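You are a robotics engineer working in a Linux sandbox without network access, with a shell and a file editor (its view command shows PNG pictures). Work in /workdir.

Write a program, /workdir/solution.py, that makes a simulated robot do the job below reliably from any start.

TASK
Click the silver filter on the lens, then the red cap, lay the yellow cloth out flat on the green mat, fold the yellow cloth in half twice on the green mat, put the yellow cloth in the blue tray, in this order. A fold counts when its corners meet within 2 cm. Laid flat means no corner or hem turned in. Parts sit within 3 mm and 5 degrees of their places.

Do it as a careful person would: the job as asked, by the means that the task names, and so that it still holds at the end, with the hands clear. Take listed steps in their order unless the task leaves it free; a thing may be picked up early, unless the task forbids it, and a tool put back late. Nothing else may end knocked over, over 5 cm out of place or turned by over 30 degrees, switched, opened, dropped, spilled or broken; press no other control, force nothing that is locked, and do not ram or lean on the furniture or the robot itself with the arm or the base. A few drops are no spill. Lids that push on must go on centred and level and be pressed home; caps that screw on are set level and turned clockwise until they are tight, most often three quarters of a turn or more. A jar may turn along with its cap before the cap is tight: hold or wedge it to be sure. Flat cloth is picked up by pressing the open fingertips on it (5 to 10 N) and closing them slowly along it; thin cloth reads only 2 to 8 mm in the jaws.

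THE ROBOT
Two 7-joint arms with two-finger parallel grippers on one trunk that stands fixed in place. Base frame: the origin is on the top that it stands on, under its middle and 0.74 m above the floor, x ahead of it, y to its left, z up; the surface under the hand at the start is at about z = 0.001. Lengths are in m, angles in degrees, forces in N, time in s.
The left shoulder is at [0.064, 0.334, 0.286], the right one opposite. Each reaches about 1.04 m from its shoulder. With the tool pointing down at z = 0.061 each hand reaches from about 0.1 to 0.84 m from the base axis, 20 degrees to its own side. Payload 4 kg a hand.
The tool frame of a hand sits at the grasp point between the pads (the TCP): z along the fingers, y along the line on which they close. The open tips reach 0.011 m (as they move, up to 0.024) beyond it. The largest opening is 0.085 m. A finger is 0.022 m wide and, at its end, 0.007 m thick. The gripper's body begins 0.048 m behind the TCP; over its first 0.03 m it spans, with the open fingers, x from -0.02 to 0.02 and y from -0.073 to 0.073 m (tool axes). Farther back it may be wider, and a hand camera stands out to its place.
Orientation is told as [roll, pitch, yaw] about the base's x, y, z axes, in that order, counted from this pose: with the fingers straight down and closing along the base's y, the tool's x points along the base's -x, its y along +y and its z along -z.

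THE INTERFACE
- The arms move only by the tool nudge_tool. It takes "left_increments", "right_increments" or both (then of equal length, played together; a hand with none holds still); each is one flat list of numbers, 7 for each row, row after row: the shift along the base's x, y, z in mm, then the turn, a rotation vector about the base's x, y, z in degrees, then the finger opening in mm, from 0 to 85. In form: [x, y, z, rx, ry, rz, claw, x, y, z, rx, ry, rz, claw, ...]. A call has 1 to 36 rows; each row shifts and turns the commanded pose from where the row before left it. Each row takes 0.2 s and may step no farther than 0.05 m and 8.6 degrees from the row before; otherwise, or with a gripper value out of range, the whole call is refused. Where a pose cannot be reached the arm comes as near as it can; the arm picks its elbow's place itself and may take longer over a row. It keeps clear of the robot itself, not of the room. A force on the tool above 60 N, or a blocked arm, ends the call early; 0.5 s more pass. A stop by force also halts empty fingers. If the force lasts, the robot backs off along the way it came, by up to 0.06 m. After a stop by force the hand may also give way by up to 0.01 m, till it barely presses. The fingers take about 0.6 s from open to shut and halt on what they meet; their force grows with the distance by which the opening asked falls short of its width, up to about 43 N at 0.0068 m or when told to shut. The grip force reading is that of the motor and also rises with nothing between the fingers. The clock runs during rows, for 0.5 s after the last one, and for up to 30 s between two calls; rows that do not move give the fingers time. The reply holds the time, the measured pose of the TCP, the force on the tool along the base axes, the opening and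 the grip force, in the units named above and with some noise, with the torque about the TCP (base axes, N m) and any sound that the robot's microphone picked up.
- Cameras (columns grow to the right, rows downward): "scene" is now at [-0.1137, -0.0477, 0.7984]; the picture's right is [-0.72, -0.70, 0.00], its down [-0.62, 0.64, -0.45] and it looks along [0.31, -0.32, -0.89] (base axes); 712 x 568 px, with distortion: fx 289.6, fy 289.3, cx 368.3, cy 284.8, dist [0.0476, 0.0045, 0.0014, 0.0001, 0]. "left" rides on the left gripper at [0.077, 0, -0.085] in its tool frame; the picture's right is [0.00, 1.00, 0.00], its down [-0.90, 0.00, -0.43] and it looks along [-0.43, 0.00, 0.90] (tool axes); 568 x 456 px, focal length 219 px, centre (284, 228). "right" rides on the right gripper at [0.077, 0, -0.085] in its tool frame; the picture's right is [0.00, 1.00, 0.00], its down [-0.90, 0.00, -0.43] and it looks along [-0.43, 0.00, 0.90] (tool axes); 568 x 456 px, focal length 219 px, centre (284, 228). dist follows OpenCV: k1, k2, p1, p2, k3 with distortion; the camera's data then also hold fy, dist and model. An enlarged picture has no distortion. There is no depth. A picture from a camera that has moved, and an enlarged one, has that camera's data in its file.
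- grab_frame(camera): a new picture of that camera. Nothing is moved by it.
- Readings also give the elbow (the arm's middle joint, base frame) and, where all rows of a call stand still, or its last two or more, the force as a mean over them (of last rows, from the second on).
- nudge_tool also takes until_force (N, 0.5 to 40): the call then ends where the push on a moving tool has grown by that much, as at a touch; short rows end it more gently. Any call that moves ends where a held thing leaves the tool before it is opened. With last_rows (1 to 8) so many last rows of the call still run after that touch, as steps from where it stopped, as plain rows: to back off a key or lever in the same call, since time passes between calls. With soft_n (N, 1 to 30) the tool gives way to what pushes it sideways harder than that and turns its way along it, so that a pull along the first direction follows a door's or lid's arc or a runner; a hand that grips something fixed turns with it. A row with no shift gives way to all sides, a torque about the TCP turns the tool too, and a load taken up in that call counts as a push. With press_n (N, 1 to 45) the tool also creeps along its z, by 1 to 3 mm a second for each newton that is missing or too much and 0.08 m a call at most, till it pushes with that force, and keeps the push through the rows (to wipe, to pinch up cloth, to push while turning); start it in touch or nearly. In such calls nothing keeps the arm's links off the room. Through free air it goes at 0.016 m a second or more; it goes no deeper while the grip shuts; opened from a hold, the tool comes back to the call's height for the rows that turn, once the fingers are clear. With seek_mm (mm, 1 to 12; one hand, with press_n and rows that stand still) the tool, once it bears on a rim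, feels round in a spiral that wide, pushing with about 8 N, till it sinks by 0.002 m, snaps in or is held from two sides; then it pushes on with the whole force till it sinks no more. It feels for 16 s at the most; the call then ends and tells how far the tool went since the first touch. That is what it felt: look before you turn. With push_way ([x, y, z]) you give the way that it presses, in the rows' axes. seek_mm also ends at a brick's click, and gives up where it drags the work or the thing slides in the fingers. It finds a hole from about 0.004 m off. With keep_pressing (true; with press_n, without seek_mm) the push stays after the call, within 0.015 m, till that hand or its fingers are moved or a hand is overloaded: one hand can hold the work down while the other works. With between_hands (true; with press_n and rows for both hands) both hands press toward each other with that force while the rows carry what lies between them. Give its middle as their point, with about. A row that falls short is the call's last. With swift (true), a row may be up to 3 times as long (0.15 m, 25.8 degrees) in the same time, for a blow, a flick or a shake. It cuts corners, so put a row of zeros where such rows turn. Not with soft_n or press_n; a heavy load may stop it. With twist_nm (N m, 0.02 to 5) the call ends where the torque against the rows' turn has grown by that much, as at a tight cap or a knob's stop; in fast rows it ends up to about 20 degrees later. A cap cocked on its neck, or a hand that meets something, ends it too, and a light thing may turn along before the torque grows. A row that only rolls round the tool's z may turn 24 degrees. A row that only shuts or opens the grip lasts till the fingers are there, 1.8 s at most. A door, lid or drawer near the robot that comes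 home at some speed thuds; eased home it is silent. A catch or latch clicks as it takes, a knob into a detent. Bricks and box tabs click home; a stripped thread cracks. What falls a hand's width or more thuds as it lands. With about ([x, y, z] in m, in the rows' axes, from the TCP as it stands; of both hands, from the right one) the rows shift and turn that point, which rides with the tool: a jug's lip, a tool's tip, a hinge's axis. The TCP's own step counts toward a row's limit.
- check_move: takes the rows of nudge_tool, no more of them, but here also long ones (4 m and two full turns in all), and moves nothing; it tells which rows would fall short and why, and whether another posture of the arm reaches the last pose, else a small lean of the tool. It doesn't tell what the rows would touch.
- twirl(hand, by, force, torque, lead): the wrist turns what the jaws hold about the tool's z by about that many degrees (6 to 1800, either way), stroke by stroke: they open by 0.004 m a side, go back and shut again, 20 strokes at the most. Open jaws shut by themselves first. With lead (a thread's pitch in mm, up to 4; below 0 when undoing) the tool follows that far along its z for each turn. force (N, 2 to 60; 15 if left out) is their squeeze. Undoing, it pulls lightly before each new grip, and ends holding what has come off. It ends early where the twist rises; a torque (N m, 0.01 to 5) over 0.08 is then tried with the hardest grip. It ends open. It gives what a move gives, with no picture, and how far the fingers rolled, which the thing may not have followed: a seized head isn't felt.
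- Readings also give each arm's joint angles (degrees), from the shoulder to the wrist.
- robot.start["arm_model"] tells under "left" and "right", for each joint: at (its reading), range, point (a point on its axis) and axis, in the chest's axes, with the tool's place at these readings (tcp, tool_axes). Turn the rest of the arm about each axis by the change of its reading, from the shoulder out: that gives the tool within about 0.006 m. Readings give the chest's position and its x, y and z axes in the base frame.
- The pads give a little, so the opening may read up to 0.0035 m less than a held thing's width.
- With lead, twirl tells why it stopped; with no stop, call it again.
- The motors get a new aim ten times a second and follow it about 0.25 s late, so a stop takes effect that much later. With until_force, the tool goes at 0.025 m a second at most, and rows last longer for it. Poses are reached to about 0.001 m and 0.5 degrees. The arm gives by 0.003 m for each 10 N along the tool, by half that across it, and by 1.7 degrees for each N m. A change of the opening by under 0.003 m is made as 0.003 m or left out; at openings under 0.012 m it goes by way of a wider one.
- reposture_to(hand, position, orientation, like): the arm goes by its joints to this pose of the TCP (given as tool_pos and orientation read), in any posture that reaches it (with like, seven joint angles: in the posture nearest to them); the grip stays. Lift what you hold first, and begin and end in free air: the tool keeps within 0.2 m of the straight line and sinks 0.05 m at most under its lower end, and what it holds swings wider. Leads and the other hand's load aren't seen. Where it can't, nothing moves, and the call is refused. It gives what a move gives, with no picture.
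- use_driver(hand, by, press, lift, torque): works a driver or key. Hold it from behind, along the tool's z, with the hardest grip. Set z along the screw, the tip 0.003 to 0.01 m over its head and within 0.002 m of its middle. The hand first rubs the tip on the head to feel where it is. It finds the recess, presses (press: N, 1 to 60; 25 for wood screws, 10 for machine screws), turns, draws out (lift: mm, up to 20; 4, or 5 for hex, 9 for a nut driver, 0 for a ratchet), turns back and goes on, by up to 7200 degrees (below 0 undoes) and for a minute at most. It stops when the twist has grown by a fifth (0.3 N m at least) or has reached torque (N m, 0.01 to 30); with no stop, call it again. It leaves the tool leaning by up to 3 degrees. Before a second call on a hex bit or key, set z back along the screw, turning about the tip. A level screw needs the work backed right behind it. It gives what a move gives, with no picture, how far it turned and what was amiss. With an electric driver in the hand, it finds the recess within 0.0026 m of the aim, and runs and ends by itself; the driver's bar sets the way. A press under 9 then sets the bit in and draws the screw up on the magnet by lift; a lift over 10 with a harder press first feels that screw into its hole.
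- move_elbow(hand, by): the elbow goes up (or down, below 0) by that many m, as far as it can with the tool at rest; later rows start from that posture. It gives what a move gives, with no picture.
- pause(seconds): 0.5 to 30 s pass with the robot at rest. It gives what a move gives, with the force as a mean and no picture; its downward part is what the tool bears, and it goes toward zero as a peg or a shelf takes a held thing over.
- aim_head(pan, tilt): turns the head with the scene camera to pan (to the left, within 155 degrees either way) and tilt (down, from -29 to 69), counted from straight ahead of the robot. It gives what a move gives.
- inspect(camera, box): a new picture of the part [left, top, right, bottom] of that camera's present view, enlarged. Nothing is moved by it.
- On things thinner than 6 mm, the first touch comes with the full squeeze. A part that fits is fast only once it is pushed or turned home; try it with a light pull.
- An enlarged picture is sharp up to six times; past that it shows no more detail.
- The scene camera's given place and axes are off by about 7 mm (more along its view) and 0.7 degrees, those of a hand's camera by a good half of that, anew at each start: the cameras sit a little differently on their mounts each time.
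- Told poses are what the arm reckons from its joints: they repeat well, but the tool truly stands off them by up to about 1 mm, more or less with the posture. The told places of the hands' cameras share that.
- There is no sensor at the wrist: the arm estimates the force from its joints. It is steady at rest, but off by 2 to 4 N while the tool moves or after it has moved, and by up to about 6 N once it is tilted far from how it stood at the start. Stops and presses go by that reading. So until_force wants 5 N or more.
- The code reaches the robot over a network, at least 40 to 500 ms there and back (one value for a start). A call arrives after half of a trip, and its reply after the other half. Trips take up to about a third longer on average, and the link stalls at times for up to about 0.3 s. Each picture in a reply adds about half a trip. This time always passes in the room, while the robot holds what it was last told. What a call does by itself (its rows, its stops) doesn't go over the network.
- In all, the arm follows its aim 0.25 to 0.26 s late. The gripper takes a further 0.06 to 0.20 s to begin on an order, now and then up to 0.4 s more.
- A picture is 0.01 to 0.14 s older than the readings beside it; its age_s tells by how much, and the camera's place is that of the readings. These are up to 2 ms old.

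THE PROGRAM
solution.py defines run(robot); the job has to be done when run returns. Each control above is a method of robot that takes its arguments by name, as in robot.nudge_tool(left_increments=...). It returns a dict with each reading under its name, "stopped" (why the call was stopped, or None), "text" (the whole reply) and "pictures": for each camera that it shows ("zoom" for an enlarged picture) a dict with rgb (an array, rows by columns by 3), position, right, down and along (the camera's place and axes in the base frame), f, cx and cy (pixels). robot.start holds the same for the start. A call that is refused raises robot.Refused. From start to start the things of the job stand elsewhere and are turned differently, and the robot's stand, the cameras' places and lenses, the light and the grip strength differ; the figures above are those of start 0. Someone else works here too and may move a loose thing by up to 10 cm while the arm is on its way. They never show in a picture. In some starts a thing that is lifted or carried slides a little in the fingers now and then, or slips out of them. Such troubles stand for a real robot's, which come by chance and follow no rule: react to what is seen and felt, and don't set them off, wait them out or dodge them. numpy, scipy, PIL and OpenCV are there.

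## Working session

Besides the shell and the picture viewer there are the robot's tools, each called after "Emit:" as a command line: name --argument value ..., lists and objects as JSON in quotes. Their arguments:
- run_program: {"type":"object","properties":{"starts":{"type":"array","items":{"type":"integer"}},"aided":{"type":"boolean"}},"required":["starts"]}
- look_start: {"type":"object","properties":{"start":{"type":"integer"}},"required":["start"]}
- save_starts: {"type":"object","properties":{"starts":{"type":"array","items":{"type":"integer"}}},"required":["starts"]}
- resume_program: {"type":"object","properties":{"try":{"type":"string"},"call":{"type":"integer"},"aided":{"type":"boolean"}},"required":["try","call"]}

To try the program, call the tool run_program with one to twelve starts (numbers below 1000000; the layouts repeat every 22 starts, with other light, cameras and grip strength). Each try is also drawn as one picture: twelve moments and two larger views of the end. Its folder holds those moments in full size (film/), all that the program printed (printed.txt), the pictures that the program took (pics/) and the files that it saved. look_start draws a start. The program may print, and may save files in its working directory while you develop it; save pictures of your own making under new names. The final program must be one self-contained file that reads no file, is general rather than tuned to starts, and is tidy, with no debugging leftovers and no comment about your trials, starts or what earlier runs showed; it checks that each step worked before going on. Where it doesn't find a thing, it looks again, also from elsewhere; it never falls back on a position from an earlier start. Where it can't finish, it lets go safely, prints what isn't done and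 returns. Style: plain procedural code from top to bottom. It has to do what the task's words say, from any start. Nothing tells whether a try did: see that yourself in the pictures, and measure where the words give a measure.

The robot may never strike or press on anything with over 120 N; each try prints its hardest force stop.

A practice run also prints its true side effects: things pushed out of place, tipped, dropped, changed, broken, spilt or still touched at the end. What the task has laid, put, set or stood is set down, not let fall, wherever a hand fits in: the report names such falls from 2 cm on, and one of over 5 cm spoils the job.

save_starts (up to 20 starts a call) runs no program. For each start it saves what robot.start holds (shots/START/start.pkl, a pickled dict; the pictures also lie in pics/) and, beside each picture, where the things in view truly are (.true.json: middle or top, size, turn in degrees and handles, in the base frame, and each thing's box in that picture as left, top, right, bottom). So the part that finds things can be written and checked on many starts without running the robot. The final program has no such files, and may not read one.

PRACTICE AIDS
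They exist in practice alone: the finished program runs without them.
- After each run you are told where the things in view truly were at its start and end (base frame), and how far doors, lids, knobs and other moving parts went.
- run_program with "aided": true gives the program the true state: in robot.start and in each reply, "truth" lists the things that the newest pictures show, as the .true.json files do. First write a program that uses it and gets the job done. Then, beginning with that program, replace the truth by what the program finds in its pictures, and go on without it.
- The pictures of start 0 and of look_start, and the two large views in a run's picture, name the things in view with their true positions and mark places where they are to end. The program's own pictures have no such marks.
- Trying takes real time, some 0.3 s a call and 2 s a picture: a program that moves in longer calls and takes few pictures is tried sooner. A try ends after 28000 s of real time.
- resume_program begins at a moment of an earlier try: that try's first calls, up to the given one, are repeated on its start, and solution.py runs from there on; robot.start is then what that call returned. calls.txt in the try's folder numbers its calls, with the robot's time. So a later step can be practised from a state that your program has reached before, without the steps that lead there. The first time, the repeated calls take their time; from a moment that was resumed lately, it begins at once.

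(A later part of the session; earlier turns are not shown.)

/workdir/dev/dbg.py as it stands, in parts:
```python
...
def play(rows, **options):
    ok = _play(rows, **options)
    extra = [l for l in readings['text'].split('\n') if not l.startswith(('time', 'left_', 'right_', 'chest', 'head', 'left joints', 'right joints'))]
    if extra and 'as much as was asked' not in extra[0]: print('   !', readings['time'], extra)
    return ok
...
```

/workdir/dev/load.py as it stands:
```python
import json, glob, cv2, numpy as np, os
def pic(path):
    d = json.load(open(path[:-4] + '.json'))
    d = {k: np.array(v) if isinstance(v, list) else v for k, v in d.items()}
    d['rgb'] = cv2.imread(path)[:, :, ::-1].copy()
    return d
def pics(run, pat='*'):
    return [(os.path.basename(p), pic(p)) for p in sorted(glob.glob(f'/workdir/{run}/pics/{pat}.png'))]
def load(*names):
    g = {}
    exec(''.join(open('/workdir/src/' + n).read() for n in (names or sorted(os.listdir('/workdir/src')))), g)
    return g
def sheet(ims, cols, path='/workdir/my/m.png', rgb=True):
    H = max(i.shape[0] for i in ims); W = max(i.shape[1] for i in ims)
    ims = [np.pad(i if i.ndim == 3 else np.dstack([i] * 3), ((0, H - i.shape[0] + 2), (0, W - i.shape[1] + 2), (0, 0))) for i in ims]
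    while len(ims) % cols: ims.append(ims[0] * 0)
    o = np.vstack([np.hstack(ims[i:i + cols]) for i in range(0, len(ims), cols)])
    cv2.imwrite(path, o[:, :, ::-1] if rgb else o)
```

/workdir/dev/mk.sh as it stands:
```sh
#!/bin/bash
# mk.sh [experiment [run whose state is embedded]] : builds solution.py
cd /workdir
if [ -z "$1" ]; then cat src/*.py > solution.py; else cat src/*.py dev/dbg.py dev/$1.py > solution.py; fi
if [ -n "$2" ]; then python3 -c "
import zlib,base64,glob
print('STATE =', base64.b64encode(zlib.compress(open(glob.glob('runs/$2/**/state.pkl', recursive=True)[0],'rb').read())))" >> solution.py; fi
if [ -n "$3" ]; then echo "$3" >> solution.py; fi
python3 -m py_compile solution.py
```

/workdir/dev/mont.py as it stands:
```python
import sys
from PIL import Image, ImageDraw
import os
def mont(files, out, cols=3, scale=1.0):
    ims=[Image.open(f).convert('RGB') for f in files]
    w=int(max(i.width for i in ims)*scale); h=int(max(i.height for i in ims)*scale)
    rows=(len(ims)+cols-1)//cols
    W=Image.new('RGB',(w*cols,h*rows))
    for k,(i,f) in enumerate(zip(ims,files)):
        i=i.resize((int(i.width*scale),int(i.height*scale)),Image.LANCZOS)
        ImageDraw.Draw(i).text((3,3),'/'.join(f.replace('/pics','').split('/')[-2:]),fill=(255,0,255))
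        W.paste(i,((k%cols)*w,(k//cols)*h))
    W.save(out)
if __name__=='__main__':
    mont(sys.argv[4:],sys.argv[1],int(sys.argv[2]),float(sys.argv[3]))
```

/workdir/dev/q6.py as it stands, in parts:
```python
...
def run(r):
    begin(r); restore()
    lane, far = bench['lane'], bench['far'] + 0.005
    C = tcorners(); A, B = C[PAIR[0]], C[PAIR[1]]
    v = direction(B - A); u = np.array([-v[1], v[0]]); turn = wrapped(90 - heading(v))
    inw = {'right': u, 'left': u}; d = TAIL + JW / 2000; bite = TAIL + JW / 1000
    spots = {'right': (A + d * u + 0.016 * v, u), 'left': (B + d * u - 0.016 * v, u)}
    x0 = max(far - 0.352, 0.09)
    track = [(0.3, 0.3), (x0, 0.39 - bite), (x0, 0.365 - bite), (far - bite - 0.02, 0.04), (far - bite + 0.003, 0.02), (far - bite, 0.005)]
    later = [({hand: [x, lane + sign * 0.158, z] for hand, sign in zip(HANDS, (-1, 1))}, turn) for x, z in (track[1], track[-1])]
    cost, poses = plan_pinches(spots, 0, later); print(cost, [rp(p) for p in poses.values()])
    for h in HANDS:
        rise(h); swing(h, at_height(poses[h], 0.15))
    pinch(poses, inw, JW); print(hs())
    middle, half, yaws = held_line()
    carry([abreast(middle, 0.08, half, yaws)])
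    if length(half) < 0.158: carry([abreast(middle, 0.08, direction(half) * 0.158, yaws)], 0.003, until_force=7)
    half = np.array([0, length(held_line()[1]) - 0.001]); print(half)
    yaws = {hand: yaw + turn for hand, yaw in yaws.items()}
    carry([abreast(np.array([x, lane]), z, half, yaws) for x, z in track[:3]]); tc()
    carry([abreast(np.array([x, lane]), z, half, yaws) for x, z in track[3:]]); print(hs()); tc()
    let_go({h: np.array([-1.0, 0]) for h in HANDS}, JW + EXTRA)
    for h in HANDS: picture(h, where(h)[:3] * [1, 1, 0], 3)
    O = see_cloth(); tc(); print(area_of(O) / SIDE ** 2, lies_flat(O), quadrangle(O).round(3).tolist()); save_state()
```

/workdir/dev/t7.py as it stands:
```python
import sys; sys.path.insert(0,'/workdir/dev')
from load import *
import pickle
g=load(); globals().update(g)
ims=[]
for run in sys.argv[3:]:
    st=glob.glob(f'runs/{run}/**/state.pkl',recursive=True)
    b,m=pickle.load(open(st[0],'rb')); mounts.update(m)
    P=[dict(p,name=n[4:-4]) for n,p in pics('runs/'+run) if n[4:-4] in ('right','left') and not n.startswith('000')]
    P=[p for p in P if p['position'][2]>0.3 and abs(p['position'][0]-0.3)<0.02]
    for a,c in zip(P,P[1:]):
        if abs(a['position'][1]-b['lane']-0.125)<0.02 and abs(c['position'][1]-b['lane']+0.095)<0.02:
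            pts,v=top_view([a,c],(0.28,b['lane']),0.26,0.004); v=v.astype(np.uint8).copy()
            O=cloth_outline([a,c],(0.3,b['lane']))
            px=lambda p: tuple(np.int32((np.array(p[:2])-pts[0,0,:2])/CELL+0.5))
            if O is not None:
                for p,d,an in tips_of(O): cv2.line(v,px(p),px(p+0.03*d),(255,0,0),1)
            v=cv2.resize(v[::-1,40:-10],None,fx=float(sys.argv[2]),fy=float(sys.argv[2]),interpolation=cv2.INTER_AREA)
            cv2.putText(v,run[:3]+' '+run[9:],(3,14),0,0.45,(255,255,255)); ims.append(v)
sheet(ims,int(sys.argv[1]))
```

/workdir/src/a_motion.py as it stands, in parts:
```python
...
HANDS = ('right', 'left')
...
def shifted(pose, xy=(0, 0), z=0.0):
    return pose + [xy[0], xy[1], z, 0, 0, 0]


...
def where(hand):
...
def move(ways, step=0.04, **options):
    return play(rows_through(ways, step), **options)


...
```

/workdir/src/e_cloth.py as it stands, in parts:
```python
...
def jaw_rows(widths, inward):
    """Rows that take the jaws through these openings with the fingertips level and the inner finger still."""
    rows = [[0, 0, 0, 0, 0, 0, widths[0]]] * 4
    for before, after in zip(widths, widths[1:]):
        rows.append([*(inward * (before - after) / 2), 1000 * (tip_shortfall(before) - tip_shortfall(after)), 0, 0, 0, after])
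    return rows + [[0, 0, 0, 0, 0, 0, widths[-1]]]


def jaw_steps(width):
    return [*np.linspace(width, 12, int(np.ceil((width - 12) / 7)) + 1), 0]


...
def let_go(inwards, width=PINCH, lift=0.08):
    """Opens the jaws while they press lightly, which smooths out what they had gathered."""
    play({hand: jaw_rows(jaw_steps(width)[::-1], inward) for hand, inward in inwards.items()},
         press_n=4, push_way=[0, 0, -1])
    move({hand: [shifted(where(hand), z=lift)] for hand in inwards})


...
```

```bash
cd /workdir && python3 dev/t7.py 1 0.95 051_start18 && cp my/m.png my/a.png && python3 dev/t7.py 1 0.95 052_start21 && cp my/m.png my/b.png && python3 dev/mont.py my/m.png 3 0.75 runs/051_start18/pics/*zoom.png my/a.png runs/052_start21/pics/*zoom.png my/b.png
```

```text
(no output)
```

View /workdir/my/m.png

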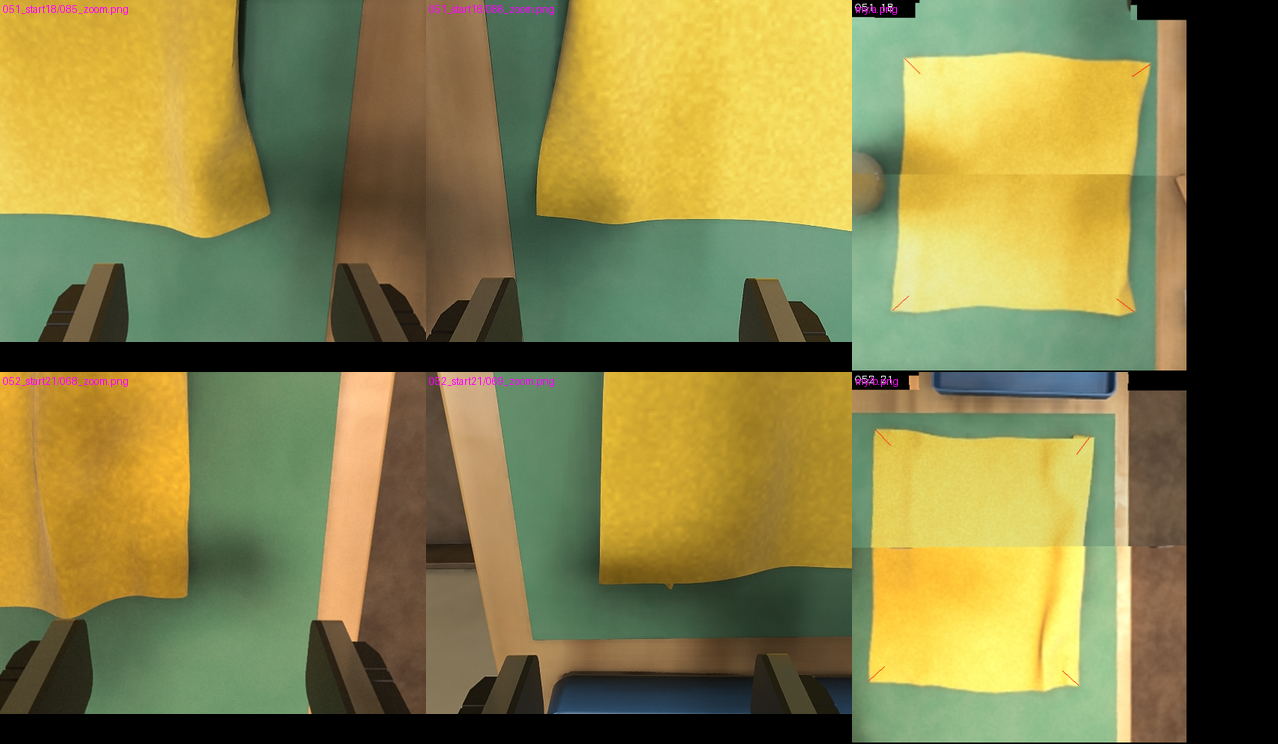

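```bash
cd /workdir && python3 - <<'E'
s=open('dev/q6.py').read()
s=s.replace("(far - bite - 0.02, 0.04), (far - bite + 0.003, 0.02), (far - bite, 0.005)]","(far - bite - 0.02, 0.045), (far - bite, 0.012 + TAIL), (far - bite - BACK, 0.005)]")
s=s.replace("    let_go({h: np.array([-1.0, 0]) for h in HANDS}, JW + EXTRA)\n","""    if PRESS:
        play({h: jaw_rows(jaw_steps(JW)[::-1], np.array([-1.0, 0])) + [[1000 * BACK / 4, 0, 0, 0, 0, 0, JW]] * 4 for h in HANDS}, press_n=4, push_way=[0, 0, -1])
    else:
        play({h: jaw_rows(jaw_steps(JW + 10)[::-1], np.array([-1.0, 0])) for h in HANDS})
    move({h: [shifted(where(h), z=0.08)] for h in HANDS})
""")
open('dev/q6.py','w').write(s)
E
dev/mk.sh q6 047_start18 "PAIR=(1,2); TAIL=0.014; JW=46; BACK=0.025; PRESS=1"
```

```text
(no output)
```

Emit:
resume_program --try "runs/047_start18" --call 50 --aided true

```text
start 18: the program ran to its end; ended at 226 s after 23 calls; force stops 0; side effects: none; picture: runs/053_start18/film.png
truly, at the start (base frame, m): zoom lens middle [0.27, 0.001, 0.033], turned -32.0 degrees; silver filter middle [0.131, 0.046, 0.011], turned -63.0 degrees; red cap middle [0.123, -0.033, 0.007], turned 92.0 degrees; yellow cloth middle [0.273, -0.311, 0.012], its own corners [[0.165, -0.428, 0.015], [0.347, -0.512, 0.003], [0.32, -0.197, 0.003], [0.274, -0.104, 0.01]], 43% lying open; green mat top [0.228, -0.33, 0.002], turned 90.0 degrees; lens tray top [0.137, -0.74, 0.004], turned -87.0 degrees; white stock carton middle [0.558, -0.5, 0.038], turned -84.0 degrees; white stock carton middle [0.57, -0.578, 0.038], turned -93.0 degrees; white stock carton middle [0.563, -0.14, 0.03], turned -86.0 degrees; white stock carton middle [0.558, -0.656, 0.038], turned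 -88.0 degrees; dusting brush middle [0.548, -0.381, 0.004], turned -65.0 degrees; dust blower middle [0.568, -0.27, 0.063], turned 90.0 degrees; white stock carton middle [0.57, -0.734, 0.038], turned -99.0 degrees
truly, at the end (base frame, m): zoom lens middle [0.27, 0.001, 0.033], turned -32.0 degrees; silver filter middle [0.131, 0.046, 0.011], turned -63.0 degrees; red cap middle [0.123, -0.033, 0.007], turned 92.0 degrees; yellow cloth middle [0.317, -0.33, 0.005], its own corners [[0.137, -0.511, 0.003], [0.468, -0.49, 0.003], [0.484, -0.164, 0.003], [0.145, -0.159, 0.003]], 90% lying open; green mat top [0.228, -0.33, 0.002], turned 90.0 degrees; lens tray top [0.137, -0.74, 0.004], turned -87.0 degrees; wiring chart middle [0.517, 0.415, 0.133], turned -90.0 degrees; white stock carton middle [0.558, -0.5, 0.038], turned -84.0 degrees; blue patch plug middle [0.138, 0.195, 0.008], turned -25.0 degrees; dusting brush middle [0.548, -0.381, 0.004], turned -65.0 degrees; dust blower middle [0.568, -0.27, 0.063], turned 90.0 degrees; green patch plug middle [0.103, 0.22, 0.008], turned -25.0 degrees; white stock carton middle [0.57, -0.578, 0.038], turned -93.0 degrees; yellow patch plug middle [0.068, 0.175, 0.008], turned -25.0 degrees
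6.497811347347549e-06 [[0.408, -0.435, 0.002, 281, 0, 0], [0.347, -0.122, 0.002, 101, 0, 0]]
[([0.389, -0.44, 0.004, 281, 0, 0], 0.0032, 4.5), ([0.329, -0.127, 0.004, 102, 1, 0], 0.0027, 9.3)]
[0.     0.1588]
  TRUE  [[0.113, -0.512, 0.005], [0.127, -0.506, 0.276], [0.136, -0.156, 0.28], [0.12, -0.162, 0.008]] 0.09 0.319
[([0.388, -0.489, 0.005, 270, 0, 0], 0.0035, 5.0), ([0.389, -0.171, 0.005, 90, 0, 0], 0.0027, 9.1)]
  TRUE  [[0.119, -0.515, 0.003], [0.409, -0.503, 0.003], [0.418, -0.159, 0.003], [0.118, -0.163, 0.003]] 0.83 0.029
  TRUE  [[0.137, -0.511, 0.003], [0.468, -0.49, 0.003], [0.484, -0.164, 0.003], [0.145, -0.159, 0.003]] 0.9 0.025
0.93980892798439 True [[0.137, -0.51], [0.47, -0.507], [0.488, -0.164], [0.146, -0.157]]
```

```bash
cd /workdir && dev/mk.sh q6 047_start18 "PAIR=(1,2); TAIL=-0.005; JW=36; BACK=0.0; PRESS=0"
```

```text
(no output)
```

Emit:
resume_program --try "runs/047_start18" --call 50 --aided true

```text
start 18: the program ran to its end; ended at 208 s after 23 calls; force stops 0; side effects: none; picture: runs/054_start18/film.png
truly, at the start (base frame, m): zoom lens middle [0.27, 0.001, 0.033], turned -32.0 degrees; silver filter middle [0.131, 0.046, 0.011], turned -63.0 degrees; red cap middle [0.123, -0.033, 0.007], turned 92.0 degrees; yellow cloth middle [0.273, -0.311, 0.012], its own corners [[0.165, -0.428, 0.015], [0.347, -0.512, 0.003], [0.32, -0.197, 0.003], [0.274, -0.104, 0.01]], 43% lying open; green mat top [0.228, -0.33, 0.002], turned 90.0 degrees; lens tray top [0.137, -0.74, 0.004], turned -87.0 degrees; white stock carton middle [0.558, -0.5, 0.038], turned -84.0 degrees; white stock carton middle [0.57, -0.578, 0.038], turned -93.0 degrees; white stock carton middle [0.563, -0.14, 0.03], turned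 -86.0 degrees; white stock carton middle [0.558, -0.656, 0.038], turned -88.0 degrees; dusting brush middle [0.548, -0.381, 0.004], turned -65.0 degrees; dust blower middle [0.568, -0.27, 0.063], turned 90.0 degrees; white stock carton middle [0.57, -0.734, 0.038], turned -99.0 degrees
truly, at the end (base frame, m): zoom lens middle [0.27, 0.001, 0.033], turned -32.0 degrees; silver filter middle [0.131, 0.046, 0.011], turned -63.0 degrees; red cap middle [0.123, -0.033, 0.007], turned 92.0 degrees; yellow cloth middle [0.293, -0.333, 0.004], its own corners [[0.116, -0.517, 0.003], [0.459, -0.507, 0.005], [0.458, -0.158, 0.003], [0.119, -0.164, 0.003]], 99% lying open; green mat top [0.228, -0.33, 0.002], turned 90.0 degrees; lens tray top [0.137, -0.74, 0.004], turned -87.0 degrees; wiring chart middle [0.517, 0.415, 0.133], turned -90.0 degrees; white stock carton middle [0.558, -0.5, 0.038], turned -84.0 degrees; blue patch plug middle [0.138, 0.195, 0.008], turned -25.0 degrees; dusting brush middle [0.548, -0.381, 0.004], turned -65.0 degrees; dust blower middle [0.568, -0.27, 0.063], turned 90.0 degrees; green patch plug middle [0.103, 0.22, 0.008], turned -25.0 degrees; white stock carton middle [0.57, -0.578, 0.038], turned -93.0 degrees; yellow patch plug middle [0.068, 0.175, 0.008], turned -25.0 degrees
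0.002105651325854948 [[0.431, -0.431, 0.002, 101, 0, 0], [0.37, -0.117, 0.002, 101, 0, 0]]
[([0.416, -0.435, 0.003, 101, 0, 0], 0.0035, 6.3), ([0.356, -0.121, 0.004, 101, 1, 0], 0.0027, 4.7)]
[0.     0.1589]
  TRUE  [[0.116, -0.515, 0.005], [0.121, -0.502, 0.336], [0.12, -0.157, 0.333], [0.122, -0.165, 0.004]] 0.11 0.349
[([0.444, -0.491, 0.005, 90, 1, 0], 0.0027, 4.6), ([0.444, -0.172, 0.004, 90, 0, 0], 0.0027, 4.3)]
  TRUE  [[0.116, -0.517, 0.003], [0.444, -0.506, 0.007], [0.444, -0.158, 0.005], [0.119, -0.164, 0.003]] 0.97 0.02
  TRUE  [[0.116, -0.517, 0.003], [0.459, -0.507, 0.005], [0.458, -0.158, 0.003], [0.119, -0.164, 0.003]] 0.99 0.017
1.0090129464535136 True [[0.116, -0.515], [0.458, -0.513], [0.458, -0.155], [0.12, -0.164]]
```

```bash
cd /workdir && python3 dev/t7.py 1 0.95 053_start18 && cp my/m.png my/a.png && python3 dev/t7.py 1 0.95 054_start18 && cp my/m.png my/b.png && python3 dev/mont.py my/m.png 3 0.7 runs/053_start18/pics/*zoom.png my/a.png runs/054_start18/pics/*zoom.png my/b.png
```

```text
(no output)
```

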